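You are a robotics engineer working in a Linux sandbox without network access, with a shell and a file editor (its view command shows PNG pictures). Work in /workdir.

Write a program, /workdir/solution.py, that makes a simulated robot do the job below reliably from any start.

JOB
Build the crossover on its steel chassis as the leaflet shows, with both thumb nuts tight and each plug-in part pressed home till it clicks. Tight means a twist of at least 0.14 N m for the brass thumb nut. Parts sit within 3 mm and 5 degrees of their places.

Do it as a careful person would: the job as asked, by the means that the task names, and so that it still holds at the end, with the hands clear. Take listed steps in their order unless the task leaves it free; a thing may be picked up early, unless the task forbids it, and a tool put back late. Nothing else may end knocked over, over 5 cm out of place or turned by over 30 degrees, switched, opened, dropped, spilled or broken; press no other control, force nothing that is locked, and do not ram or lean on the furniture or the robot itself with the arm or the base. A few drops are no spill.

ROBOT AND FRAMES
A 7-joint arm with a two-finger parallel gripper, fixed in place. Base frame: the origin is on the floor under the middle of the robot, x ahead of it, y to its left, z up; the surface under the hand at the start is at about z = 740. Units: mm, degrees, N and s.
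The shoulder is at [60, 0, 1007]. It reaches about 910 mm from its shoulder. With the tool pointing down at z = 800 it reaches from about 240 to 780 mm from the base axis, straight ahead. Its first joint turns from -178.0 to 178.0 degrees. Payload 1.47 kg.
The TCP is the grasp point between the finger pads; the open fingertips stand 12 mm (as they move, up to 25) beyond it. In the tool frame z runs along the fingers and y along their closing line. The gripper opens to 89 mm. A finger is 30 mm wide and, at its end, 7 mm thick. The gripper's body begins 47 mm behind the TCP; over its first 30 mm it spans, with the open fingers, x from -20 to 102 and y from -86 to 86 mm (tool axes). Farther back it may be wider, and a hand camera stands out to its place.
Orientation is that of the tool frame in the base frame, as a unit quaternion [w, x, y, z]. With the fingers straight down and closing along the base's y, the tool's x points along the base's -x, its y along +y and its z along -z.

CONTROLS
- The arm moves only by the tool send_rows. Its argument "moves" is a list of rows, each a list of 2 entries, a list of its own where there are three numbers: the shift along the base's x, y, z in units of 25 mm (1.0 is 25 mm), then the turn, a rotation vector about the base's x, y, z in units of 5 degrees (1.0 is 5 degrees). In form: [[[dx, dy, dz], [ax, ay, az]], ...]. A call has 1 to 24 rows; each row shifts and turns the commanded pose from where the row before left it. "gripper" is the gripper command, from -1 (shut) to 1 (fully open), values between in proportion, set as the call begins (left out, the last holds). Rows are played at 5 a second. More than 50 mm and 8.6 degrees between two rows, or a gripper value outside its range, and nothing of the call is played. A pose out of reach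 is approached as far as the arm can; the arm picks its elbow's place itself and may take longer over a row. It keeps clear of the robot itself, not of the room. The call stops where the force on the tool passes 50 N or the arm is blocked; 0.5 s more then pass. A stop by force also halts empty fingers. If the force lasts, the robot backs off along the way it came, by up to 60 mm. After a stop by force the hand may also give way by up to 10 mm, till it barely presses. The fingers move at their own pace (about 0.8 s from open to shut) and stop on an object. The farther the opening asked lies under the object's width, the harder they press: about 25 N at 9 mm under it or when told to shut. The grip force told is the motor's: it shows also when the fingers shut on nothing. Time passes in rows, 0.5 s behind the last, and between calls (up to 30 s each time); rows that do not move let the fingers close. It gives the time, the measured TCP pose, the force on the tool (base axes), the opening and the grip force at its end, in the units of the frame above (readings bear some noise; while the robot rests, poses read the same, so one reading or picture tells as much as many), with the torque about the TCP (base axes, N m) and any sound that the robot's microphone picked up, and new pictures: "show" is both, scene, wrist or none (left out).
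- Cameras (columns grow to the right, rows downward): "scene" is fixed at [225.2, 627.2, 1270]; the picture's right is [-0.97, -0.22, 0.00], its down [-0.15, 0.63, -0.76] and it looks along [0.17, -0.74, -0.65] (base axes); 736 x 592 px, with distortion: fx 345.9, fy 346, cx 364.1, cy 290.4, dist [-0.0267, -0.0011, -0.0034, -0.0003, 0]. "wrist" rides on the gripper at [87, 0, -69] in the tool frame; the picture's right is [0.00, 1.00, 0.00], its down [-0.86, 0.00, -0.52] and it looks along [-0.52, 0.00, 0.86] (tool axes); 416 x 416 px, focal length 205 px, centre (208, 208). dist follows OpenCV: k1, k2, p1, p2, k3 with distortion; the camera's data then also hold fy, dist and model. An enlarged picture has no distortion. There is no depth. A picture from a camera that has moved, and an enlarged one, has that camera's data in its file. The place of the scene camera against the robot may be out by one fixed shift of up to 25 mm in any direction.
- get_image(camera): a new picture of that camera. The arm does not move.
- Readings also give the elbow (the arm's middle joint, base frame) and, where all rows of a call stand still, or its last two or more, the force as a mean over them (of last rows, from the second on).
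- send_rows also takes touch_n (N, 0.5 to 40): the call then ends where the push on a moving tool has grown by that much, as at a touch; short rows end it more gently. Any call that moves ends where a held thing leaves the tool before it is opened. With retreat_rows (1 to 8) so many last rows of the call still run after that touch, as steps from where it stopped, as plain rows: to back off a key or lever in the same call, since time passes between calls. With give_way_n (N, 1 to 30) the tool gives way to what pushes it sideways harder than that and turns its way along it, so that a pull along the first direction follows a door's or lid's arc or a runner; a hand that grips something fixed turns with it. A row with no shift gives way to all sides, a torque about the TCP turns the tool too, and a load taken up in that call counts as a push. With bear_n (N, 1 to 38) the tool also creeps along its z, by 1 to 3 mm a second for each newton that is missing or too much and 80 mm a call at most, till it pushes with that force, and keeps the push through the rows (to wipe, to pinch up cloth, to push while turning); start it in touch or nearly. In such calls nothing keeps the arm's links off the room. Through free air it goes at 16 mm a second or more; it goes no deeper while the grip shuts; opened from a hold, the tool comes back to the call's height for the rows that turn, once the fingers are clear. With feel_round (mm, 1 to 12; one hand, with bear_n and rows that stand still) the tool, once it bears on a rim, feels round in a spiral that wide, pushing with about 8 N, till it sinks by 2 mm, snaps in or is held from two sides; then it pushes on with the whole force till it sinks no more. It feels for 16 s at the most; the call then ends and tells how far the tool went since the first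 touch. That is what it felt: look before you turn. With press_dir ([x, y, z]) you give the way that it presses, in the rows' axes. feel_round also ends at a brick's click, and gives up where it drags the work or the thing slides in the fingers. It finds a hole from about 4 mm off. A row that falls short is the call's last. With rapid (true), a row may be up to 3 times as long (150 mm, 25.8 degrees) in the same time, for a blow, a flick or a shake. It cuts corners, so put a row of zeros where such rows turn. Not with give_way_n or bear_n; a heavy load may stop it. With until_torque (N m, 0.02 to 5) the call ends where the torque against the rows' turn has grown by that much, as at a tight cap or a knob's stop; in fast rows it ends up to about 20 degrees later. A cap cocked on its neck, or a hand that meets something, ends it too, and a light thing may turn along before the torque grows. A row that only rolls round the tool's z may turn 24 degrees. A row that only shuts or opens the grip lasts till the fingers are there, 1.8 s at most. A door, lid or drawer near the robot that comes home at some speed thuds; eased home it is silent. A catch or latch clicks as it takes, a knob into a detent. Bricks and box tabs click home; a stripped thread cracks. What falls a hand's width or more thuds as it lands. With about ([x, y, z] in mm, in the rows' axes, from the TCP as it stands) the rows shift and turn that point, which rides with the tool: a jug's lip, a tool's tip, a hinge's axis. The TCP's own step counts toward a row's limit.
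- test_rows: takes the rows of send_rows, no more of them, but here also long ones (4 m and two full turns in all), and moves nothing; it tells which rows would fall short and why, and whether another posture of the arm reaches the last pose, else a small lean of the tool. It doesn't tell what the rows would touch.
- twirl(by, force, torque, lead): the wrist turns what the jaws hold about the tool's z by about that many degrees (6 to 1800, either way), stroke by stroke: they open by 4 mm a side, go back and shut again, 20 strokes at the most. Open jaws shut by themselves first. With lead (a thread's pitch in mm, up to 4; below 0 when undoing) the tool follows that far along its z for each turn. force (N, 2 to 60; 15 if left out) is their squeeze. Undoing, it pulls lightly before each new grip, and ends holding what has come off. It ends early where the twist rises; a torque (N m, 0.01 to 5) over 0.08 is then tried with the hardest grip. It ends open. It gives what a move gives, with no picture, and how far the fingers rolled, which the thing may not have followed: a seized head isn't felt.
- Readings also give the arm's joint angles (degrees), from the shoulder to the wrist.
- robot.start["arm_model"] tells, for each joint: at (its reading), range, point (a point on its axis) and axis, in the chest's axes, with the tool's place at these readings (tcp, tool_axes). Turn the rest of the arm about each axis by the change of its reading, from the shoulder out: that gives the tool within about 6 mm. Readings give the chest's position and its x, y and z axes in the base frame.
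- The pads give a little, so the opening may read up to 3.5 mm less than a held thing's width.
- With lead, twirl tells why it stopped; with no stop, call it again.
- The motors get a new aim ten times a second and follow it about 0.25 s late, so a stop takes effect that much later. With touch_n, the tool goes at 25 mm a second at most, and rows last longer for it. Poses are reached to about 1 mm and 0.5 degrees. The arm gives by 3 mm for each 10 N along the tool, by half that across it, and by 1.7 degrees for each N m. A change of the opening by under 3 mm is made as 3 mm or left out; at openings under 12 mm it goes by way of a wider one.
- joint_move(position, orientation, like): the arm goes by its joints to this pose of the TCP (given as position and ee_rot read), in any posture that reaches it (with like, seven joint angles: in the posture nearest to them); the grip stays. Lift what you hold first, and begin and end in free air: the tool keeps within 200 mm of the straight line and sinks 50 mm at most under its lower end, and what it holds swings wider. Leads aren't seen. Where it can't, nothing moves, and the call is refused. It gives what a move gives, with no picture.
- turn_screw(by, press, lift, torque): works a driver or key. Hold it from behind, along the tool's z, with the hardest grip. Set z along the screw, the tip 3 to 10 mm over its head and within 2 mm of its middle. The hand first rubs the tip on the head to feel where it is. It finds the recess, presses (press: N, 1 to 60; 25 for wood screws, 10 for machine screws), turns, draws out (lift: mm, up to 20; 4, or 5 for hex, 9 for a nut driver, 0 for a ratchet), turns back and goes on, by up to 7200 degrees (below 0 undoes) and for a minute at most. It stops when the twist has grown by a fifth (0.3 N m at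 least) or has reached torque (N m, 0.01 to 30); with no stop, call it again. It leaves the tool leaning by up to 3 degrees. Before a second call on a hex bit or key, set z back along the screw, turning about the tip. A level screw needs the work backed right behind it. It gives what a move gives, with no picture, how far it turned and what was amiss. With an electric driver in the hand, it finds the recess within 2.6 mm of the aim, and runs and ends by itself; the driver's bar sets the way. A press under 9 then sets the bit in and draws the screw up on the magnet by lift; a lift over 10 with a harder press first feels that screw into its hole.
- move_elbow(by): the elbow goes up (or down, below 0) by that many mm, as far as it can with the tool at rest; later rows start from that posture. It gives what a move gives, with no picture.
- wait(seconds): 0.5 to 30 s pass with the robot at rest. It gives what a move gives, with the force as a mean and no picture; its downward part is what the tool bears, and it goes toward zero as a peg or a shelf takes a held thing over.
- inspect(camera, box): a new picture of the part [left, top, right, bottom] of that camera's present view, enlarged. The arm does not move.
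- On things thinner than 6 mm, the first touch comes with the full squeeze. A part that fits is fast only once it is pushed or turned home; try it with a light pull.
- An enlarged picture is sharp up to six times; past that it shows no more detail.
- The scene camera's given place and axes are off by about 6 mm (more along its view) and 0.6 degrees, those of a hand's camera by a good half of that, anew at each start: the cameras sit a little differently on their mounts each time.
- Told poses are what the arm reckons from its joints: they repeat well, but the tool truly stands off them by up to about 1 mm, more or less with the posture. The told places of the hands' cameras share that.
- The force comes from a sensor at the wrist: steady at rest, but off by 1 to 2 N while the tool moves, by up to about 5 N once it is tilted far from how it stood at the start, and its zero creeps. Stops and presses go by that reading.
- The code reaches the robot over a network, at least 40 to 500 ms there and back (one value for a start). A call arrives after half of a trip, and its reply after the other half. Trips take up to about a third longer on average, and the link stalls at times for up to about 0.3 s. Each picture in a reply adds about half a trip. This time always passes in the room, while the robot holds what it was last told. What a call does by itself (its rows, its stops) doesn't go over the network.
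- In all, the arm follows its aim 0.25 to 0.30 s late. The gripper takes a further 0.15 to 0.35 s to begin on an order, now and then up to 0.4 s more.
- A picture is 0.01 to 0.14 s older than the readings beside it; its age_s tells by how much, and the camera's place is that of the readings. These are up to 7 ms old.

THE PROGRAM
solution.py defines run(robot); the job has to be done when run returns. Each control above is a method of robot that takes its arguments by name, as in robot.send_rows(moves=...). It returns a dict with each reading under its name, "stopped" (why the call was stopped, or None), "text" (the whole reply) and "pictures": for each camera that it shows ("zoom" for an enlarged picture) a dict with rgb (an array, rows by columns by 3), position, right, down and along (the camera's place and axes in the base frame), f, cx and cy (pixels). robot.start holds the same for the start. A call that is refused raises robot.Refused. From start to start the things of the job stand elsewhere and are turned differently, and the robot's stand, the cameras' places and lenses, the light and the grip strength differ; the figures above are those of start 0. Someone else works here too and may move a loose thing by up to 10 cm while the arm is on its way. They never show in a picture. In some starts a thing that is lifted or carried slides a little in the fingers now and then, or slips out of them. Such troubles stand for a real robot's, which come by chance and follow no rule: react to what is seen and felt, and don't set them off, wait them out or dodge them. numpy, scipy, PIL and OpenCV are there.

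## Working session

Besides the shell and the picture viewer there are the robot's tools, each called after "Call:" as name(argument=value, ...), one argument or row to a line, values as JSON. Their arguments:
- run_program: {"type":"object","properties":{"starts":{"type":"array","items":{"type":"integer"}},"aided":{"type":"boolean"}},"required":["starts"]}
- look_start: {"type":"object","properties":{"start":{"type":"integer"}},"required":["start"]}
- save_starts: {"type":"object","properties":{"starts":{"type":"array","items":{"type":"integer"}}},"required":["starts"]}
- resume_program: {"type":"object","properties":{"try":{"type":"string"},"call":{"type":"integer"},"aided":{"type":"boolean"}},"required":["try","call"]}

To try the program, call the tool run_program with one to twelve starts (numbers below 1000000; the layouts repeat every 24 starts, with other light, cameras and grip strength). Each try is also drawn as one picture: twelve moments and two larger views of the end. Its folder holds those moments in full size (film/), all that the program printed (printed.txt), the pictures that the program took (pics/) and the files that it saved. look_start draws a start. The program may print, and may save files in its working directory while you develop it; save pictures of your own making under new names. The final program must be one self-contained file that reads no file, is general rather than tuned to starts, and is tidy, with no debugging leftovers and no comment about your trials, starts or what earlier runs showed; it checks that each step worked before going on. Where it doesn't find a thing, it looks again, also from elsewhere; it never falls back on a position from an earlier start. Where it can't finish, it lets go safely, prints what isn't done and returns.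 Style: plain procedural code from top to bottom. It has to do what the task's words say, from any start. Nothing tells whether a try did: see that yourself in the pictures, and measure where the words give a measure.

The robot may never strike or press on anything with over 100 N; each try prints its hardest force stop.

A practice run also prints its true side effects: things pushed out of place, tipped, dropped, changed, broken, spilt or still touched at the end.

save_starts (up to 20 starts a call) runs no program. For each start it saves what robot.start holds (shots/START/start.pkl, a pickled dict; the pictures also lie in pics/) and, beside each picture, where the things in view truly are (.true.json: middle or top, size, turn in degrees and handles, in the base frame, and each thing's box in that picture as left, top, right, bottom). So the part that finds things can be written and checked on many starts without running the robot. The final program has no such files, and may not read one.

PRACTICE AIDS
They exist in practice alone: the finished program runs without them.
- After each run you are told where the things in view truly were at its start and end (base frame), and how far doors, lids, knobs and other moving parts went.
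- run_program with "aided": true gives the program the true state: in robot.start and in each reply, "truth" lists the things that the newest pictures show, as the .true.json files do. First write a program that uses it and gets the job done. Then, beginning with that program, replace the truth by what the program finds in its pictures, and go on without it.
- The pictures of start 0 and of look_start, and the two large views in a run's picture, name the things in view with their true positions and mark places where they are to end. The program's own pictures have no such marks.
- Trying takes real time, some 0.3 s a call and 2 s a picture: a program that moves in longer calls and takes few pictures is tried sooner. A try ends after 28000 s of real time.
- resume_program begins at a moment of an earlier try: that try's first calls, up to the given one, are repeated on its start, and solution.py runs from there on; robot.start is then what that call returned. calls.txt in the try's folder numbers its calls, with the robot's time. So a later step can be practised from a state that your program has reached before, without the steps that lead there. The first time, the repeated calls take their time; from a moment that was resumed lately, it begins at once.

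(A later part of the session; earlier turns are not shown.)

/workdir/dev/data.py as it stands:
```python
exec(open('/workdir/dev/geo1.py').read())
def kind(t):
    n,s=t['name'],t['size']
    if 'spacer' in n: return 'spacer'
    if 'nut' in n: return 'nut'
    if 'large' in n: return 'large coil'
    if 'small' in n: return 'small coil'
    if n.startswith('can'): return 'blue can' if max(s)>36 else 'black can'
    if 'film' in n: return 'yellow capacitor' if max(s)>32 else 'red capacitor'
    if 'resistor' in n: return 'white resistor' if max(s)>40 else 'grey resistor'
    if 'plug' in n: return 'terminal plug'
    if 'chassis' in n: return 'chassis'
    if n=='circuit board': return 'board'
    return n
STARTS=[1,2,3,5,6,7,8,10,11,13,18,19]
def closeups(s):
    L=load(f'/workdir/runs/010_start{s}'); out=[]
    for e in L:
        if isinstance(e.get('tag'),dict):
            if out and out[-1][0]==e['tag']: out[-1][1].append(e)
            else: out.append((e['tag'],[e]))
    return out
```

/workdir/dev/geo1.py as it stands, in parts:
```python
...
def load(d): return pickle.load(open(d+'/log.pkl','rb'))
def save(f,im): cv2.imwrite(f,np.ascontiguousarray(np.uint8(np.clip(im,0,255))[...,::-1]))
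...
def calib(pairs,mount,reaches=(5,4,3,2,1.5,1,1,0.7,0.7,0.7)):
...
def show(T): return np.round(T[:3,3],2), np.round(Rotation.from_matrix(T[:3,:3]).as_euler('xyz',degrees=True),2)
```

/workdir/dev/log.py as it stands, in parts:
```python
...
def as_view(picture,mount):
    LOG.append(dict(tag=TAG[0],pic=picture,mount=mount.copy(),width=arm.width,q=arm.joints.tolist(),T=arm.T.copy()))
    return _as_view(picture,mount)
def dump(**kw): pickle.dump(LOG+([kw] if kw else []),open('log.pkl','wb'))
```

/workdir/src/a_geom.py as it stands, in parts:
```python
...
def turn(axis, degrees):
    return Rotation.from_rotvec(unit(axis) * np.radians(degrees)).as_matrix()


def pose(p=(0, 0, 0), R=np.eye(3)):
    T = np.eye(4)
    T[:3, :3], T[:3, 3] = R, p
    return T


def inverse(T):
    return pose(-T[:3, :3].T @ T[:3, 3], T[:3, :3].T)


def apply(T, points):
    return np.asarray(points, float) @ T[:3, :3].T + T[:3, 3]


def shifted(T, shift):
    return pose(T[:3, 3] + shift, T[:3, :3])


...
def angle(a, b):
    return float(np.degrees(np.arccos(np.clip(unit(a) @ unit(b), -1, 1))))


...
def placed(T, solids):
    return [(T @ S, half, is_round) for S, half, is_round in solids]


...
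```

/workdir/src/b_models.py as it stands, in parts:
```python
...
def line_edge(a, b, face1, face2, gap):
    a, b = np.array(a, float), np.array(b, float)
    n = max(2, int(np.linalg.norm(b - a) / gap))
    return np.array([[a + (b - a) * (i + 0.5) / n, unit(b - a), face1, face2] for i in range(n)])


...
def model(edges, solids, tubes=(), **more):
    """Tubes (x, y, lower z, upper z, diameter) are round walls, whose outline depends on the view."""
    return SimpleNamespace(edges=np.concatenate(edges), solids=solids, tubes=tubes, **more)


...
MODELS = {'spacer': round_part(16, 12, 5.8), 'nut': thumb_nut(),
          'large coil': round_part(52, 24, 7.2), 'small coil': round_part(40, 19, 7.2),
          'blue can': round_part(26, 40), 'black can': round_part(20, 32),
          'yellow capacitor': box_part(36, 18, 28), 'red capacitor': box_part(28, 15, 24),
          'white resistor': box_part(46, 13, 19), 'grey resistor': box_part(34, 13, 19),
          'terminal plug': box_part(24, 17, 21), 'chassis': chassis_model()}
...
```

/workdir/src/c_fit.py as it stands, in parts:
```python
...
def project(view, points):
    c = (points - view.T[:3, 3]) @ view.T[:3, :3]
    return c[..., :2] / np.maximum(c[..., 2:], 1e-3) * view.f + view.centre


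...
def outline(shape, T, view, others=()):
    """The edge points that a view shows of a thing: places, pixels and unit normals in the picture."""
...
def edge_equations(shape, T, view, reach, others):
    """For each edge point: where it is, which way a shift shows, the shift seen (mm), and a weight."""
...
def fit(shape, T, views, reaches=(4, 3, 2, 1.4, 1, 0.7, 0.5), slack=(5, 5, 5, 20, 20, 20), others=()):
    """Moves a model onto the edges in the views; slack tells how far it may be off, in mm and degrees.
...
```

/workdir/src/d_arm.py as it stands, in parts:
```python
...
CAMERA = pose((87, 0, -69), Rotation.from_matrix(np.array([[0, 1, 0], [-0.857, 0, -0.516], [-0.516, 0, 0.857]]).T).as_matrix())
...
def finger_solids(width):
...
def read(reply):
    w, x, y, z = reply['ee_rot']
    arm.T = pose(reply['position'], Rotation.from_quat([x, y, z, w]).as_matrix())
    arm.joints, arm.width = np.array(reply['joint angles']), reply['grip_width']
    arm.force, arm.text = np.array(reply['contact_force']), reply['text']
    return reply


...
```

View /tmp/m.png

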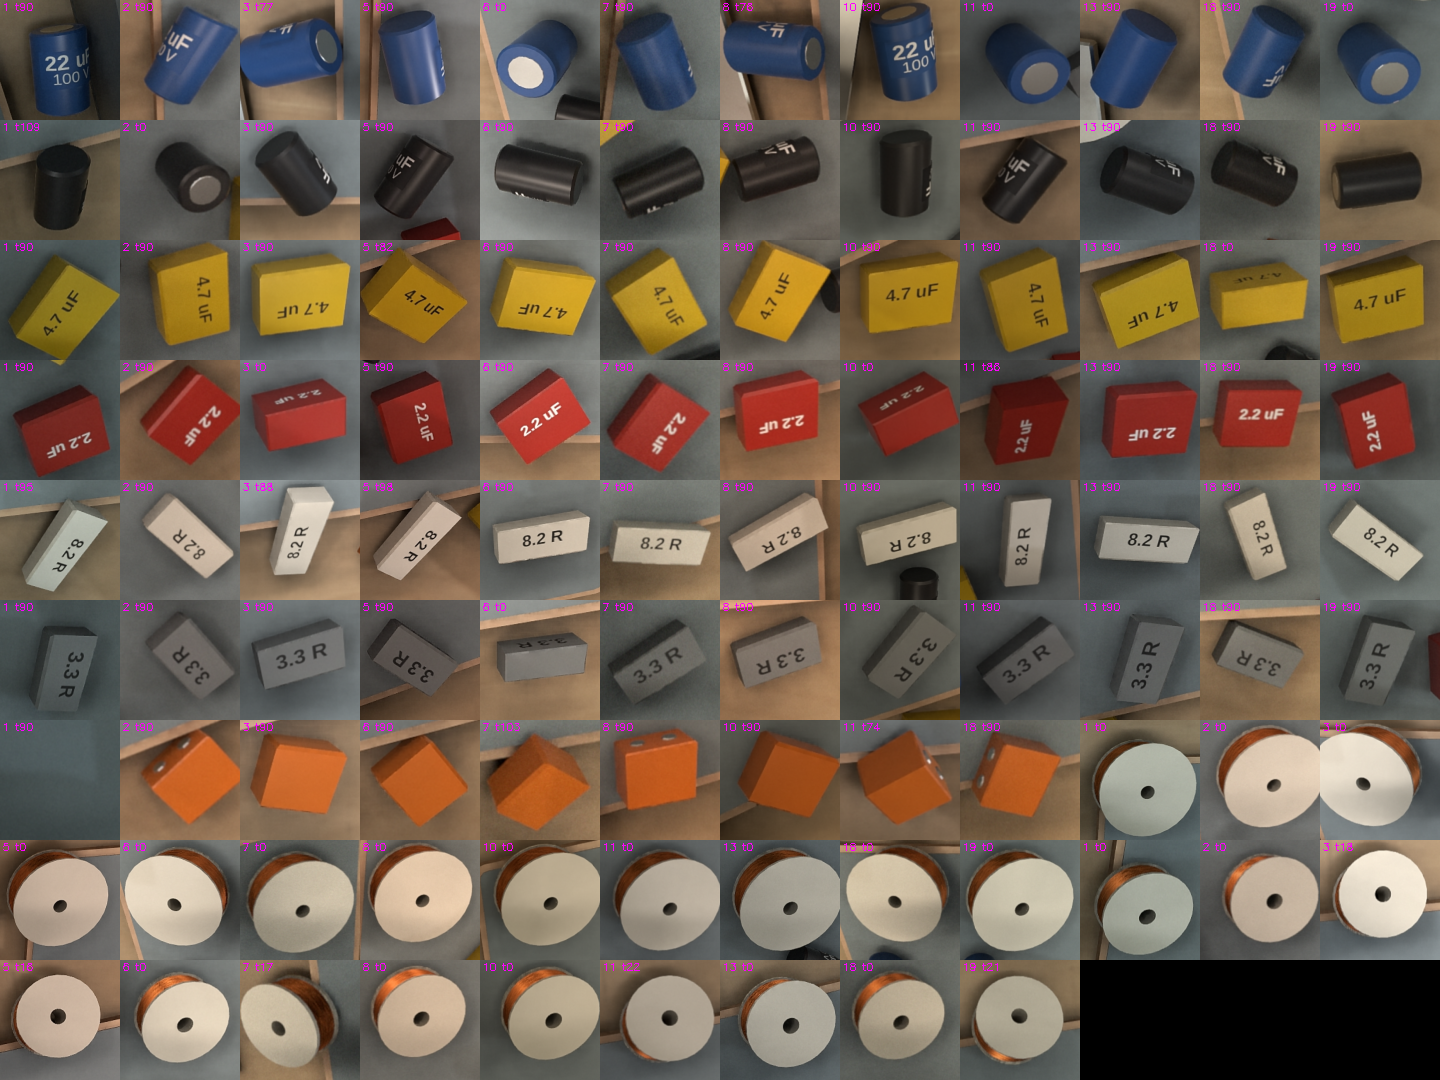

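```bash
cd /workdir
cat > dev/s1.py <<'E'
exec(open('/workdir/dev/data.py').read())
import time
def underside(solids):
    return min(S[2,3]-(half[0]*np.hypot(*S[2,:2])+half[2]*abs(S[2,2]) if r else np.abs(S[2,:3])@half) for S,half,r in solids)
def attitudes(shape):
    if shape.is_round:
        lopsided=len(shape.solids)>1
        rings=[(0,1),(20,6),(42,10),(68,16),(90,24)]+([(180,1),(150,8),(115,14)] if lopsided else [])
        return [turn(Z,360*i/n)@turn(Y,t) for t,n in rings for i in range(n if lopsided or t<90 else n//2)]
    faces=[np.eye(3),turn(X,90),turn(Y,90)]
    leans=[np.eye(3)]+[turn(a,s*17) for a in (X,Y) for s in (-1,1)]
    return [turn(Z,yaw)@lean@face for face in faces for lean in leans for yaw in range(0,180,15)]
def responses(view,scale):
    # scale: pixels per mm
    k=min(1.0,1.3/scale)
    rgb=cv2.resize(view.rgb,None,fx=k,fy=k,interpolation=cv2.INTER_AREA)
    gx,gy=cv2.Sobel(rgb,-1,1,0,scale=1/8),cv2.Sobel(rgb,-1,0,1,scale=1/8)
    maps=[]
    for a in np.arange(8)*np.pi/8:
        across=np.linalg.norm(gx*np.cos(a)+gy*np.sin(a),axis=2); aside=np.linalg.norm(gx*np.sin(a)-gy*np.cos(a),axis=2)
        clean=np.maximum(across-1.5*aside,0)
        q=np.float32(clean/(clean+1.5*view.grain))
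        maps.append(cv2.GaussianBlur(cv2.dilate(q,np.ones((2,2))),(0,0),0.7))
    return np.array(maps),k
def search(shape,views,near,spread,floors=(740,748),keep=10):
    steps=np.arange(-spread,spread+0.1,1.5)
    grid=np.array([(x,y,z) for x in steps for y in steps for z in floors])
    prepared=[]
    for v in views:
        maps,k=responses(v,v.f/np.linalg.norm(v.T[:3,3]-near))
        base=np.r_[near[:2],floors[0]+8]
        shift=np.rint((project(v,grid+(*near[:2],8))-project(v,base))*k).astype(int)
        pad=np.abs(shift).max()+1
        maps=np.pad(maps,((0,0),(pad,pad),(pad,pad)),constant_values=0.2)
        prepared.append((v,maps,k,pad,shift[:,1]*maps.shape[2]+shift[:,0]))
    found=[]
    for R in attitudes(shape):
        T=pose((*near[:2],floors[0]-underside(placed(pose(R=R),shape.solids))),R)
        score=0
        for v,maps,k,pad,shift in prepared:
            _,px,n=outline(shape,T,v)
            if len(px)<8: continue
            px,n=px[::2],n[::2]
            u=np.rint((px+0.5)*k-0.5).astype(int)+pad
            b=np.rint(np.arctan2(n[:,1],n[:,0])*8/np.pi).astype(int)%8
            score=score+maps.ravel()[((b*maps.shape[1]+u[:,1])*maps.shape[2]+u[:,0])[:,None]+shift].mean(0)
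        i=np.argmax(score); found.append((np.max(score),shifted(T,grid[i]-(0,0,floors[0]))))
    found.sort(key=lambda f:-f[0])
    fits=[fit(shape,T,views,(3,2.5,2,1.5,1.2,1,0.7,0.5,0.5),(5,5,5,20,20,20)) for _,T in found[:keep]]
    return sorted(fits,key=lambda f:-f[1])
def mount_of(s):
    L=load(f'/workdir/runs/010_start{s}'); truth=L[-1]['truth']
    c=[t for t in truth if 'chassis' in t['name']][0]
    T=pose((*c['centre'][:2],748),turn(Z,c['yaw']))
    views=[as_view(e['pic'],np.eye(4)) for e in L if e.get('tag')=='calib']
    pairs=[[MODELS['chassis'],T,views]]
    m,sup=calib(pairs,np.eye(4))
    dz=748-pairs[0][1][2,3]
    m=m.copy(); m[:3,3]+=np.array([0,-0.516,0.857])*-dz
    for v in views: v.T=v.told@m
    T2,s2=fit(MODELS['chassis'],shifted(pairs[0][1],Z*dz),views,(1,.7,.5))
    print(s,'mount',*show(m),sup,'chassis err',np.round(T2[:3,3]-T[:3,3],1),round(s2,2))
    return m
if __name__=='__main__':
    M={s:mount_of(s) for s in STARTS}; pickle.dump(M,open('/workdir/dev/mounts.pkl','wb'))
E
python3 dev/s1.py
```

```text
1 mount [ 1.6  -2.79  1.46] [ 0.17 -0.26 -0.21] [0.23 0.31 0.4  0.23] chassis err [-0.2  0.1  0.4] 0.3
2 mount [-2.13  0.08  3.05] [-0.33 -0.06  0.03] [0.38 0.38 0.47 0.37] chassis err [-0.8  0.4 -0. ] 0.42
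3 mount [ 1.6 -0.7  2.1] [-0.01  0.21  0.07] [0.09 0.14 0.41 0.28] chassis err [-0.3 -1.   0. ] 0.23
5 mount [ 1.54  0.27 -2.53] [0.3  0.27 0.12] [0.36 0.44 0.37 0.44] chassis err [ 0.3 -0.7  0. ] 0.41
6 mount [ 1.17  0.13 -0.89] [-0.21 -0.08 -0.09] [0.47 0.43 0.45 0.45] chassis err [ 0.7 -0.2  0. ] 0.46
7 mount [ 1.82 -2.35  3.69] [ 0.15  0.06 -0.03] [0.4  0.36 0.49 0.38] chassis err [0.6 0.8 0.1] 0.41
8 mount [-0.65  1.36 -1.53] [0.02 0.15 0.11] [0.22 0.17 0.31 0.09] chassis err [-0.   0.2 -0. ] 0.19
10 mount [-1.46  1.75  2.83] [-0.03 -0.1  -0.01] [0.42 0.43 0.36 0.46] chassis err [-0.3  0.3 -0. ] 0.42
11 mount [-1.4  -2.15  2.4 ] [0.16 0.05 0.08] [0.48 0.39 0.4  0.41] chassis err [1.2 0.9 0. ] 0.43
13 mount [ 0.57 -2.01  7.06] [-0.07  0.15  0.07] [0.43 0.53 0.43 0.38] chassis err [-1.2 -0.9  0. ] 0.44
18 mount [ 1.1   2.22 -4.81] [-0.18 -0.12 -0.1 ] [0.37 0.51 0.31 0.47] chassis err [ 0.2  0.1 -0. ] 0.41
19 mount [1.11 0.39 0.2 ] [ 0.17 -0.09 -0.09] [0.1  0.11 0.27 0.29] chassis err [-0.4 -0.6 -0. ] 0.2
```

```bash
cd /workdir && cat > dev/s2.py <<'E'
exec(open('/workdir/dev/s1.py').read().replace("__name__=='__main__'","0"))
M=pickle.load(open('/workdir/dev/mounts.pkl','rb'))
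from multiprocessing import Pool
def job(s):
    cv2.setNumThreads(1); rng=np.random.default_rng(s); out=[]
    for t,es in closeups(s):
        k=kind(t); views=[as_view(e['pic'],M[s]) for e in es]; c=np.array(t['centre'])
        t0=time.process_time()
        fits=search(MODELS[k],views,c+np.r_[rng.uniform(-5,5,2),0],9)
        T,sup=fits[0]; tilt=angle(T[:3,2],Z)
        out.append((s,k,t,T,sup,min(abs(tilt-t['tilt']),abs(180-tilt-t['tilt'])+(99 if k=='nut' else 0)),time.process_time()-t0))
    return out
if __name__=='__main__':
    R=sum(Pool(2).map(job,STARTS),[]); pickle.dump(R,open('/workdir/dev/fits.pkl','wb'))
    for k in MODELS:
        r=[x for x in R if x[1]==k]
        if not r: continue
        e=np.array([x[3][:3,3]-x[2]['centre'] for x in r]); good=(np.linalg.norm(e,axis=1)<3)&(np.array([x[5] for x in r])<6)
        print(k,len(r),'mean',e[good].mean(0).round(1),'sd',e[good].std(0).round(1),'tilt',np.round(np.mean([x[5] for x,g in zip(r,good) if g]),1),'sup',np.round(np.percentile([x[4] for x,g in zip(r,good) if g],[0,50]),2),'t',round(np.mean([x[6] for x in r]),2))
        for x,g,d in zip(r,good,e):
            if not g: print('   bad',x[0],x[2]['centre'],d.round(1),round(x[5]),round(x[4],2))
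E
export OMP_NUM_THREADS=1 OPENBLAS_NUM_THREADS=1; time python3 dev/s2.py
```

```text
spacer 33 mean [ 0.3  0.3 -0.8] sd [0.9 0.7 1.8] tilt 0.6 sup [0.26 0.62] t 0.13
   bad 2 [485.0, 391.0, 746.0] [2.  0.5 2.6] 2 0.58
   bad 3 [605.0, 418.0, 754.0] [ 7.2 -0.5 -5.2] 87 0.13
   bad 3 [399.0, 557.0, 746.0] [4.7 2.5 6.1] 7 0.36
   bad 5 [561.0, 366.0, 754.0] [ 0.  -0.5 -2.6] 6 0.34
   bad 6 [580.0, 485.0, 754.0] [ 6.8 -5.4  5. ] 74 0.19
   bad 7 [523.0, 467.0, 746.0] [ 6.  11.6 11.4] 75 0.23
   bad 8 [612.0, 269.0, 746.0] [-5.1  3.  -1.2] 1 0.45
   bad 8 [582.0, 354.0, 746.0] [2.5 3.4 2.9] 2 0.37
   bad 8 [541.0, 483.0, 746.0] [5.6 3.1 5. ] 4 0.32
   bad 19 [592.0, 319.0, 746.0] [3.  3.6 7.4] 9 0.32
   bad 19 [694.0, 321.0, 749.0] [-5.3 -0.1  1.5] 0 0.43
   bad 19 [517.0, 419.0, 746.0] [-4.7  2.3  1.8] 3 0.36
   bad 19 [530.0, 549.0, 746.0] [ 2.2  4.7 10.8] 7 0.46
nut 24 mean [ 0.1 -0.2 -0.9] sd [0.5 0.7 1.6] tilt 1.0 sup [0.23 0.56] t 0.2
   bad 3 [762.0, -187.0, 750.0] [ 3.  -0.3  0.7] 1 0.65
   bad 3 [555.0, -179.0, 754.0] [-5.  -3.6 -6.8] 38 0.3
   bad 5 [628.0, -288.0, 750.0] [ 0.3 -1.2 -4.6] 1 0.55
   bad 5 [724.0, -276.0, 754.0] [ 0.1 -0.7 -3.9] 1 0.63
   bad 8 [550.0, -241.0, 746.0] [ 3.1  0.5 -0.6] 1 0.36
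   bad 8 [849.0, -215.0, 751.0] [3.2 1.4 0.4] 0 0.58
   bad 10 [605.0, -342.0, 748.0] [-1.8 -0.3 -4.3] 1 0.38
   bad 13 [463.0, -291.0, 746.0] [-1.2 -0.5 -3.4] 2 0.41
   bad 19 [688.0, -226.0, 754.0] [-7.2 -0.5 -4. ] 44 0.23
   bad 19 [843.0, -220.0, 750.0] [0.5 3.5 2.7] 1 0.55
large coil 12 mean [ 0.2 -0.  -1.4] sd [0.9 0.7 1.1] tilt 0.9 sup [0.33 0.62] t 0.16
   bad 7 [745.0, -186.0, 760.0] [-0.6  1.  -3. ] 3 0.38
   bad 8 [709.0, -22.0, 760.0] [ 1.2  0.9 -4.4] 4 0.3
   bad 19 [774.0, -45.0, 760.0] [0.7 3.1 2.5] 3 0.41
small coil 12 mean [ 0.3 -0.2 -0.8] sd [0.7 0.6 1.2] tilt 0.6 sup [0.47 0.57] t 0.14
   bad 3 [794.0, -75.0, 755.0] [2.8 0.7 2. ] 0 0.82
   bad 8 [762.0, -127.0, 757.0] [ 0.7  3.4 -0.8] 6 0.25
   bad 19 [841.0, -132.0, 756.0] [0.4 3.2 4. ] 1 0.59
blue can 12 mean [-0.2  0.2 -1.6] sd [0.7 1.1 1.2] tilt 1.5 sup [0.29 0.41] t 0.14
   bad 3 [696.0, 79.0, 757.0] [ 3.2 -0.4 -1.1] 1 0.37
   bad 5 [677.0, -57.0, 761.0] [ 0.6 -0.7 -3.6] 1 0.34
   bad 8 [776.0, 27.0, 757.0] [ 4.7 -0.2  1.7] 2 0.31
   bad 13 [693.0, 5.0, 753.0] [-1.5  0.3 -4.4] 2 0.37
   bad 18 [692.0, 33.0, 761.0] [-0.6  0.8 -4.8] 2 0.32
black can 12 mean [ 0.4  0.4 -1.5] sd [1.1 1.  1.1] tilt 2.4 sup [0.28 0.37] t 0.13
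   bad 2 [681.0, -249.0, 764.0] [-1.9 -1.3 -5. ] 0 0.38
   bad 8 [656.0, -130.0, 758.0] [ 3.1  1.9 -2.1] 2 0.46
   bad 13 [690.0, -110.0, 758.0] [-3.2 -2.6 -6.5] 3 0.38
yellow capacitor 12 mean [ 0.4  0.1 -1.2] sd [0.9 0.7 1.3] tilt 1.5 sup [0.48 0.55] t 0.17
   bad 8 [658.0, -90.0, 757.0] [ 3.5  1.6 -1.4] 2 0.58
   bad 19 [577.0, -172.0, 749.0] [2.4 2.3 2.1] 2 0.44
red capacitor 12 mean [ 0.4  0.  -1.2] sd [1.2 0.7 0.9] tilt 1.8 sup [0.39 0.56] t 0.16
   bad 8 [596.0, -146.0, 755.0] [ 0.5  0.1 -7.2] 3 0.44
   bad 13 [653.0, -235.0, 755.0] [-1.2 -1.2 -3.9] 2 0.46
   bad 18 [551.0, -81.0, 755.0] [-0.9 -1.1 -4.7] 1 0.56
   bad 19 [697.0, -184.0, 755.0] [1.1 2.6 1.6] 3 0.38
white resistor 12 mean [-0.1 -0.1 -1.3] sd [0.7 0.6 1.1] tilt 2.3 sup [0.39 0.51] t 0.17
   bad 3 [541.0, -75.0, 754.0] [3.5 0.8 0.6] 2 0.38
   bad 8 [717.0, -202.0, 754.0] [ 2.9  0.9 -2. ] 3 0.53
   bad 10 [666.0, -147.0, 754.0] [-0.4 -0.2 -3.1] 4 0.73
   bad 19 [648.0, -59.0, 754.0] [0.9 3.  2.5] 1 0.53
grey resistor 12 mean [ 1.  -0.1 -0.4] sd [1.6 0.6 1. ] tilt 2.7 sup [0.34 0.43] t 0.16
   bad 5 [564.0, -213.0, 754.0] [ 1.1 -1.  -3. ] 3 0.48
   bad 6 [529.0, -78.0, 749.0] [-0.5 -1.5 -3.3] 2 0.52
   bad 7 [681.0, -50.0, 754.0] [-0.2  0.8 -2.5] 21 0.47
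   bad 8 [574.0, -46.0, 746.0] [ 1.7  1.3 -3.2] 6 0.34
   bad 10 [582.0, -190.0, 754.0] [-1.2 -0.8 -4.7] 4 0.5
   bad 13 [574.0, -137.0, 754.0] [-1.6 -1.1 -4.4] 74 0.37
terminal plug 9 mean [ 0.6  0.1 -1.2] sd [1.1 0.4 0.9] tilt 2.2 sup [0.44 0.52] t 0.16
   bad 1 [670.0, -171.0, 756.0] [-4.6  3.6 -3.3] 73 0.08
   bad 8 [612.0, -193.0, 756.0] [ 2.4  0.6 -3.6] 1 0.47
real	0m14.712s
user	0m27.624s
sys	0m0.579s
```

```bash
cd /workdir && python3 - <<'E'
exec(open('/workdir/dev/data.py').read())
ims=[]
for s in (3,13):
    p=pickle.load(open(f'/workdir/shots/{s}/start.pkl','rb'))['pictures']['wrist']
    ims.append(cv2.resize(p['rgb'],None,fx=1.7,fy=1.7,interpolation=cv2.INTER_CUBIC))
save('/tmp/m.png',np.hstack(ims))
E
ls runs/008_start12/pics | head -40; ls runs/009_start11/pics | head -40
```

```text
000_scene.json
000_scene.png
000_wrist.json
000_wrist.png
003_zoom.json
003_zoom.png
007_zoom.json
007_zoom.png
011_zoom.json
011_zoom.png
014_zoom.json
014_zoom.png
018_zoom.json
018_zoom.png
021_zoom.json
021_zoom.png
028_zoom.json
028_zoom.png
032_zoom.json
032_zoom.png
035_zoom.json
035_zoom.png
039_zoom.json
039_zoom.png
042_zoom.json
042_zoom.png
046_zoom.json
046_zoom.png
050_zoom.json
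050_zoom.png
054_zoom.json
054_zoom.png
058_zoom.json
058_zoom.png
062_zoom.json
062_zoom.png
065_zoom.json
065_zoom.png
069_zoom.json
069_zoom.png
000_scene.json
000_scene.png
000_wrist.json
000_wrist.png
055_zoom.json
055_zoom.png
058_zoom.json
058_zoom.png
062_zoom.json
062_zoom.png
066_zoom.json
066_zoom.png
071_zoom.json
071_zoom.png
075_zoom.json
075_zoom.png
076_scene.json
076_scene.png
085_scene.json
085_scene.png
094_scene.json
094_scene.png
102_scene.json
102_scene.png
```

View /tmp/m.png

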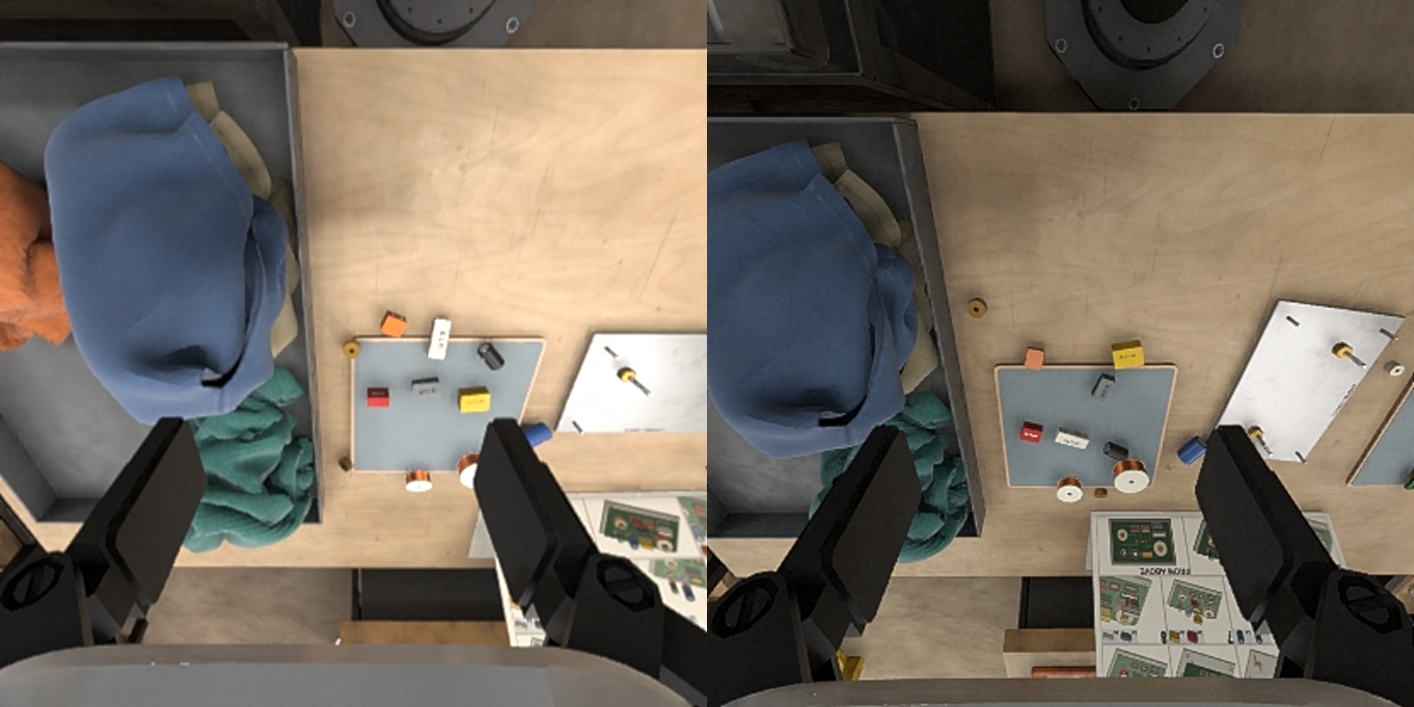

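```bash
cd /workdir && cat > dev/f1.py <<'E'
exec(open('/workdir/dev/data.py').read()); exec(open('/workdir/src/d_arm.py').read())
M=pickle.load(open('/workdir/dev/mounts.pkl','rb'))
ims=[]
for s in (2,11):
    st=pickle.load(open(f'/workdir/shots/{s}/start.pkl','rb')); p=st['pictures']['wrist']
    v=as_view(p,M[s]); w,x,y,z=st['ee_rot']; T=pose(st['position'],Rotation.from_quat([x,y,z,w]).as_matrix())
    print(show(inverse(T)@v.told),show(CAMERA),st['grip_width'])
    k=4; im=cv2.resize(np.uint8(255*(p['rgb']/255)**0.6),None,fx=k,fy=k,interpolation=cv2.INTER_CUBIC)
    for S,h,_ in finger_solids(88.8):
        c=[apply(T@S,h*np.array(q)) for q in itertools.product((-1,1),repeat=3)]
        for i in range(8):
            for j in (1,2,4):
                if i&j==0:
                    a,b=[tuple(np.int32((project(v,c[n])+.5)*k-.5).tolist()) for n in (i,i|j)]
                    cv2.line(im,a,b,(255,0,255),1,cv2.LINE_AA)
    ims.append(im[230*k:,:160*k] if s==2 else im[230*k:,256*k:])
save('/tmp/m.png',np.hstack(ims))
E
python3 dev/f1.py
```

```text
(array([ 87.5 ,   0.47, -69.5 ]), array([-3.111e+01,  1.000e-02,  9.007e+01])) (array([ 87.,   0., -69.]), array([-31.05,   0.  ,  90.  ])) 88.8
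(array([ 86.  ,   0.57, -69.4 ]), array([-3.112e+01,  2.000e-02,  9.008e+01])) (array([ 87.,   0., -69.]), array([-31.05,   0.  ,  90.  ])) 88.8
```

View /tmp/m.png

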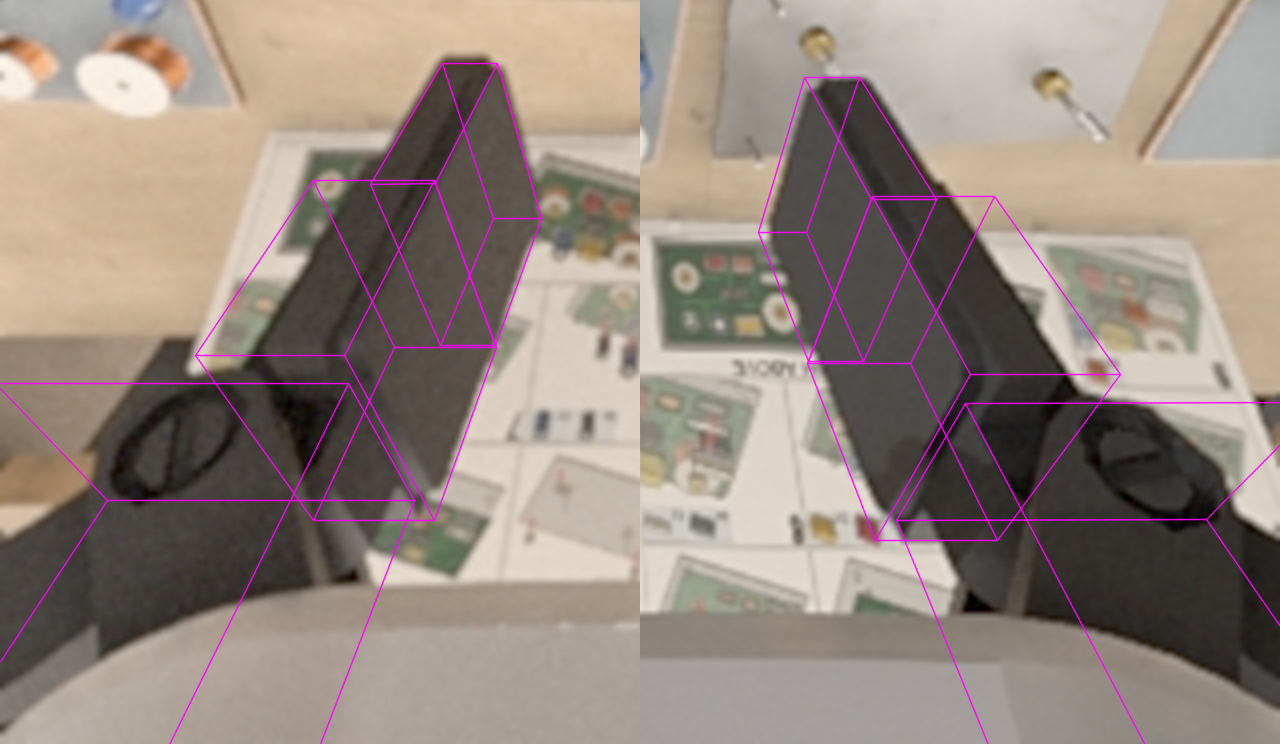

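```bash
cd /workdir && cat > dev/f2.py <<'E'
exec(open('/workdir/dev/data.py').read()); exec(open('/workdir/src/d_arm.py').read())
for s in STARTS[:8]:
    st=pickle.load(open(f'/workdir/shots/{s}/start.pkl','rb')); p=st['pictures']['wrist']
    v=as_view(p,np.eye(4)); w,x,y,z=st['ee_rot']; T=pose(st['position'],Rotation.from_quat([x,y,z,w]).as_matrix())
    L=load(f'/workdir/runs/010_start{s}')[:-1]
    D=np.array([np.r_[show(inverse(e['T'])@as_view(e['pic'],np.eye(4)).told)] for e in L])
    print(s,*show(inverse(T)@v.told),'|',np.median(D,0).round(2),D.std(0).round(2))
    if s==2: print(D[8:22])
E
python3 dev/f2.py
```

```text
1 [ 87.3    0.86 -69.5 ] [-3.116e+01 -7.000e-02  9.001e+01] | [ 8.640e+01 -3.800e-01 -6.956e+01 -3.114e+01  1.000e-02  8.999e+01] [0.42 0.46 0.31 0.05 0.05 0.1 ]
2 [ 87.5    0.47 -69.5 ] [-3.111e+01  1.000e-02  9.007e+01] | [ 8.605e+01 -6.000e-02 -6.959e+01 -3.117e+01  1.000e-02  9.002e+01] [0.44 0.48 0.22 0.05 0.06 0.05]
[[ 8.611e+01 -6.500e-01 -6.983e+01 -3.119e+01  0.000e+00  8.998e+01]
 [ 8.572e+01 -7.600e-01 -6.974e+01 -3.112e+01  1.000e-01  8.999e+01]
 [ 8.736e+01  7.100e-01 -6.971e+01 -3.104e+01  6.000e-02  9.004e+01]
 [ 8.581e+01  5.200e-01 -6.960e+01 -3.110e+01  1.000e-01  9.011e+01]
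 [ 8.619e+01 -1.110e+00 -6.959e+01 -3.115e+01  2.000e-02  9.008e+01]
 [ 8.775e+01 -8.000e-02 -6.936e+01 -3.112e+01 -6.000e-02  9.002e+01]
 [ 8.600e+01  2.100e-01 -6.977e+01 -3.111e+01 -7.000e-02  9.005e+01]
 [ 8.606e+01  2.200e-01 -6.956e+01 -3.121e+01  6.000e-02  9.001e+01]
 [ 8.591e+01  2.800e-01 -6.901e+01 -3.119e+01 -2.000e-02  9.002e+01]
 [ 8.597e+01  1.200e-01 -6.961e+01 -3.121e+01 -0.000e+00  9.001e+01]
 [ 8.563e+01  3.400e-01 -6.930e+01 -3.114e+01 -2.000e-02  9.007e+01]
 [ 8.605e+01  3.000e-02 -6.960e+01 -3.108e+01  5.000e-02  8.992e+01]
 [ 8.634e+01  2.400e-01 -6.930e+01 -3.125e+01  1.500e-01  9.001e+01]
 [ 8.489e+01 -2.200e-01 -6.963e+01 -3.114e+01  3.000e-02  8.999e+01]]
3 [ 85.9  -0.6 -69.4] [-3.118e+01 -1.000e-02  9.004e+01] | [ 8.722e+01  6.300e-01 -6.954e+01 -3.110e+01 -2.000e-02  9.000e+01] [0.55 0.52 0.29 0.06 0.05 0.1 ]
5 [ 86.2  -0.6 -69.6] [-3.111e+01 -3.000e-02  9.003e+01] | [ 8.724e+01  6.700e-01 -6.952e+01 -3.115e+01  5.000e-02  9.001e+01] [0.49 0.54 0.22 0.05 0.06 0.06]
6 [ 87.46  -0.2  -69.68] [-3.111e+01  1.000e-02  8.999e+01] | [ 8.612e+01  1.800e-01 -6.974e+01 -3.110e+01  1.000e-02  9.002e+01] [0.4  0.47 0.27 0.05 0.06 0.08]
7 [ 86.3    0.28 -69.5 ] [-31.09   0.15  89.99] | [ 8.729e+01 -4.000e-01 -6.946e+01 -3.121e+01 -6.000e-02  8.998e+01] [0.45 0.53 0.31 0.06 0.06 0.07]
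8 [ 87.8   -0.49 -69.2 ] [-3.106e+01  4.000e-02  9.009e+01] | [ 8.676e+01  5.200e-01 -6.932e+01 -3.116e+01 -1.000e-02  9.003e+01] [0.41 0.43 0.23 0.05 0.05 0.06]
10 [ 87.46   0.4  -69.58] [-3.114e+01  2.000e-02  8.998e+01] | [ 8.580e+01 -3.000e-02 -6.961e+01 -3.110e+01 -4.000e-02  9.001e+01] [0.42 0.48 0.33 0.06 0.06 0.04]
```

```bash
cd /workdir && cat > dev/f2.py <<'E'
exec(open('/workdir/dev/data.py').read()); exec(open('/workdir/src/d_arm.py').read())
np.set_printoptions(suppress=True,linewidth=200)
CAM=pose((86.7,0,-69.5),turn(Z,90)@turn(X,-31.13))
for s in STARTS:
    L=load(f'/workdir/runs/010_start{s}')[:-1]
    D=np.array([(as_view(e['pic'],np.eye(4)).told@inverse(CAM))[:3,3]-e['T'][:3,3] for e in L])
    print(s,'calib',D[10:14].mean(0).round(2),D[10:14].std(0).round(2),'all',D.mean(0).round(2),D.std(0).round(2))
    if s==2:
        for e,d in list(zip(L,D))[:24]: print(d.round(2),e['T'][:3,3].round(),np.round(e['q']))
E
python3 dev/f2.py
```

```text
1 calib [-0.59  0.49 -0.06] [0.05 0.16 0.1 ] all [-0.43  0.56  0.05] [0.2  0.31 0.27]
2 calib [-1.04  0.3   0.03] [0.13 0.24 0.1 ] all [-0.77  0.33  0.01] [0.2  0.33 0.2 ]
[-1.05  0.46 -0.51] [ 590. -270. 1010.] [-27.   8.  -3. 108.  19.  44. -42.]
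[-0.79 -0.07  0.11] [ 591.  -89. 1010.] [-16.  -4.   6. 123.   8.  37. -17.]
[-0.68  0.4  -0.09] [ 590.   90. 1010.] [ -8.  -5.  19. 124.  -5.  36.  14.]
[-0.61 -0.08  0.17] [ 590.  270. 1010.] [  4.   9.  28. 108. -24.  45.  45.]
[-0.68  0.22  0.11] [ 545.  450. 1010.] [ 33.  25.  20.  84. -32.  59.  63.]
[-0.54 -0.02 -0.05] [ 490.  540. 1010.] [ 44.  47.  22.  46. -25.  85.  60.]
[-0.85  0.56 -0.18] [ 490.  359. 1010.] [ 21.  11.  24.  99. -12.  64.  49.]
[-0.78  0.94  0.13] [ 490.  179. 1010.] [ 10.  -9.  14. 122.  -2.  58.  25.]
[-0.72  0.61  0.3 ] [ 490.   -0. 1010.] [  2. -16.  -1. 130.  -1.  57.   0.]
[-0.99  0.63  0.06] [ 490. -180. 1010.] [ -6.  -9. -17. 122.   1.  58. -24.]
[-1.06 -0.07  0.07] [617.  19. 899.] [  8.  20.  -7. 102.   3.  58. 133.]
[-0.95  0.24  0.06] [617.  19. 900.] [ -2.  20.   4. 102.  -2.  58.  46.]
[-1.25  0.43  0.11] [617.  19. 900.] [-12.  21.  16. 102.  -7.  58. -40.]
[-0.9   0.59 -0.15] [616.  19. 900.] [  -5.   20.    8.  102.   -3.   58. -133.]
[-0.66  0.29 -0.05] [ 780. -296.  840.] [-11.  57. -18.  63.  19.  39.  -4.]
[-0.78  0.09 -0.14] [ 778. -361.  840.] [-20.  65. -16.  47.  19.  46.  -7.]
[-0.87  0.21 -0.4 ] [ 704. -288.  837.] [-16.  60. -17.  48.  15.  73.  -1.]
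[-0.8   0.33  0.06] [ 697. -354.  839.] [-19.  53. -17.  64.  17.  53.  -8.]
[-1.04  0.36 -0.19] [ 662. -285.  836.] [-14.  48. -18.  70.  15.  64.  -2.]
[-0.58  0.25  0.03] [ 657. -352.  835.] [-20.  56. -20.  56.  17.  70.   5.]
[-0.65 -0.01 -0.01] [ 540. -283.  836.] [-11.  27. -22. 106.  13.  50.  -3.]
[-1.01  1.52  0.15] [ 528. -350.  836.] [-16.  33. -25.  98.  16.  53.   4.]
[-1.02  0.18  0.24] [ 644. -215.  836.] [ -8.  38. -16.  87.  12.  57.  -1.]
[-0.58  0.72  0.03] [ 644. -283.  836.] [ -9.  45. -25.  77.  20.  62.  65.]
3 calib [ 0.63 -0.81  0.1 ] [0.08 0.1  0.22] all [ 0.62 -0.74  0.05] [0.19 0.27 0.23]
5 calib [ 0.51 -0.7  -0.03] [0.16 0.11 0.17] all [ 0.53 -0.78  0.06] [0.21 0.3  0.19]
6 calib [-0.79 -0.35  0.25] [0.14 0.08 0.08] all [-0.67 -0.26  0.06] [0.2  0.26 0.25]
7 calib [0.67 0.52 0.03] [0.27 0.06 0.04] all [0.59 0.55 0.12] [0.19 0.3  0.26]
8 calib [-0.56 -0.61 -0.18] [0.39 0.49 0.05] all [-0.23 -0.53 -0.16] [0.31 0.31 0.21]
10 calib [-0.75  0.32  0.21] [0.23 0.23 0.11] all [-0.84  0.4  -0.  ] [0.19 0.22 0.29]
11 calib [0.33 0.44 0.02] [0.14 0.22 0.24] all [0.46 0.67 0.1 ] [0.23 0.3  0.3 ]
13 calib [-0.87 -0.08  0.04] [0.2  0.21 0.1 ] all [-0.83 -0.31  0.05] [0.18 0.29 0.19]
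18 calib [ 1.06 -0.33  0.15] [0.14 0.16 0.16] all [ 0.93 -0.4   0.15] [0.21 0.18 0.29]
19 calib [-1.06 -0.36  0.  ] [0.27 0.23 0.28] all [-1.   -0.44  0.16] [0.19 0.28 0.25]
```

```bash
cd /workdir && cat > dev/f3.py <<'E'
exec(open('/workdir/dev/s1.py').read().replace("__name__=='__main__'","0")); exec(open('/workdir/src/d_arm.py').read())
np.set_printoptions(suppress=True,linewidth=200)
CAMERA=pose((86.7,0,-69.5),turn(Z,90)@turn(X,-31.13))
M=pickle.load(open('/workdir/dev/mounts.pkl','rb'))
def lines(p):
    tip=12.0; out=[]
    for s in (-1,1):
        f=np.array([1,0,0.]); 
        out+=[line_edge((-11,s*(44.4+p[0]),tip),(11,s*(44.4+p[1]),tip),f,f,1.0),
              line_edge((-15,s*(44.4+p[2]),tip-4),(-15,s*(44.4+p[3]),tip-33),f,f,1.0),
              line_edge((15,s*46,tip+p[4]),(15,s*50,tip+p[4]),f,f,0.5),
              line_edge((15,s*(51.4+p[5]),tip-3),(15,s*(51.4+p[6]),tip-15),f,f,0.7)]
    return out
if __name__=='__main__':
    V={s:as_view(pickle.load(open(f'/workdir/shots/{s}/start.pkl','rb'))['pictures']['wrist'],np.eye(4)) for s in range(20)}
    p=np.zeros(7)
    for it in range(4):
        res=[[] for _ in range(7)]; Ms={}
        for s,v in V.items():
            tool=v.told@inverse(CAMERA); L=lines(p); shape=model(L,[])
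            best=max((fit(shape,tool@pose(d),[v],(3,2,1.5,1,1,.7,.7,.5),(5,5,5,.03,.03,.03)) for d in [(0,0,0),(0,0,3),(0,0,-3),(2,0,0),(-2,0,0),(3,0,-5),(-3,0,5)]),key=lambda f:f[1])
            T=best[0]; Ms[s]=inverse(CAMERA)@inverse(T)@v.told
            if it==3: print(s,*show(Ms[s]),round(best[1],2),*(show(M[s]) if s in M else ''))
            for j in range(7):
                q=p.copy(); q[j]+=1; A=np.concatenate(L); B=np.concatenate(lines(q))
                if len(A)!=len(B): continue
                P,W,sh,w=edge_equations(shape,T,v,0.7,())
                if len(P)!=len(A): continue
                d=((B[:,0]-A[:,0])@T[:3,:3].T*W).sum(1)
                res[j].append((w*d*sh).sum()/(w*d*d).sum())
        p+=0.7*np.array([np.median(r) if r else 0 for r in res]); print(p.round(2),np.mean([m[:3,3] for m in Ms.values()],0).round(2))
    pickle.dump(Ms,open('/workdir/dev/mounts_f.pkl','wb'))
E
python3 dev/f3.py
```

```text
[-0.04 -0.04  0.02  0.01 -0.24  0.02  0.02] [ 0.39 -0.03  1.43]
[-0.06 -0.06  0.05  0.02 -0.32  0.03  0.05] [ 0.32 -0.13  1.28]
[-0.08 -0.08  0.06  0.03 -0.37  0.05  0.08] [ 0.31 -0.07  1.33]
0 [ 2.09 -3.28  7.71] [-0.    0.    0.01] 0.84
1 [ 0.94 -4.28  3.1 ] [-0.    0.    0.01] 0.82 [ 1.6  -2.79  1.46] [ 0.17 -0.26 -0.21]
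2 [-2.82  1.47  4.27] [ 0. -0. -0.] 0.89 [-2.13  0.08  3.05] [-0.33 -0.06  0.03]
3 [ 1.22 -0.83 -3.42] [-0.  0. -0.] 0.33 [ 1.6 -0.7  2.1] [-0.01  0.21  0.07]
4 [1.5  1.11 1.77] [0. 0. 0.] 0.76
5 [ 2.67  1.24 -2.13] [0. 0. 0.] 0.83 [ 1.54  0.27 -2.53] [0.3  0.27 0.12]
6 [ 0.63  1.93 -0.75] [-0.   -0.   -0.01] 0.77 [ 1.17  0.13 -0.89] [-0.21 -0.08 -0.09]
7 [ 2.38 -2.55  5.64] [ 0.   -0.   -0.01] 0.7 [ 1.82 -2.35  3.69] [ 0.15  0.06 -0.03]
8 [-0.79  1.31 -6.54] [-0.  0. -0.] 0.44 [-0.65  1.36 -1.53] [0.02 0.15 0.11]
9 [-0.02  1.13  3.69] [ 0. -0. -0.] 0.83
10 [-1.56  3.31  3.64] [-0. -0. -0.] 0.77 [-1.46  1.75  2.83] [-0.03 -0.1  -0.01]
11 [-1.69 -1.6   3.24] [0.   0.   0.01] 0.75 [-1.4  -2.15  2.4 ] [0.16 0.05 0.08]
12 [-2.11  0.97 -4.98] [ 0.   -0.   -0.01] 0.75
13 [ 0.61 -0.68  8.07] [-0.  0.  0.] 0.73 [ 0.57 -2.01  7.06] [-0.07  0.15  0.07]
14 [-0.87 -1.56  9.37] [ 0. -0. -0.] 0.81
15 [2.09 0.37 1.29] [-0.  0.  0.] 0.86
16 [-2.55 -0.19 -1.19] [-0.   -0.   -0.01] 0.7
17 [ 2.   -0.2   0.14] [-0.  0. -0.] 0.37
18 [ 1.13  2.15 -3.78] [ 0. -0. -0.] 0.67 [ 1.1   2.22 -4.81] [-0.18 -0.12 -0.1 ]
19 [ 1.25 -1.51 -2.66] [-0.  0.  0.] 0.35 [1.11 0.39 0.2 ] [ 0.17 -0.09 -0.09]
[-0.1  -0.1   0.07  0.04 -0.4   0.07  0.1 ] [ 0.31 -0.08  1.32]
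```

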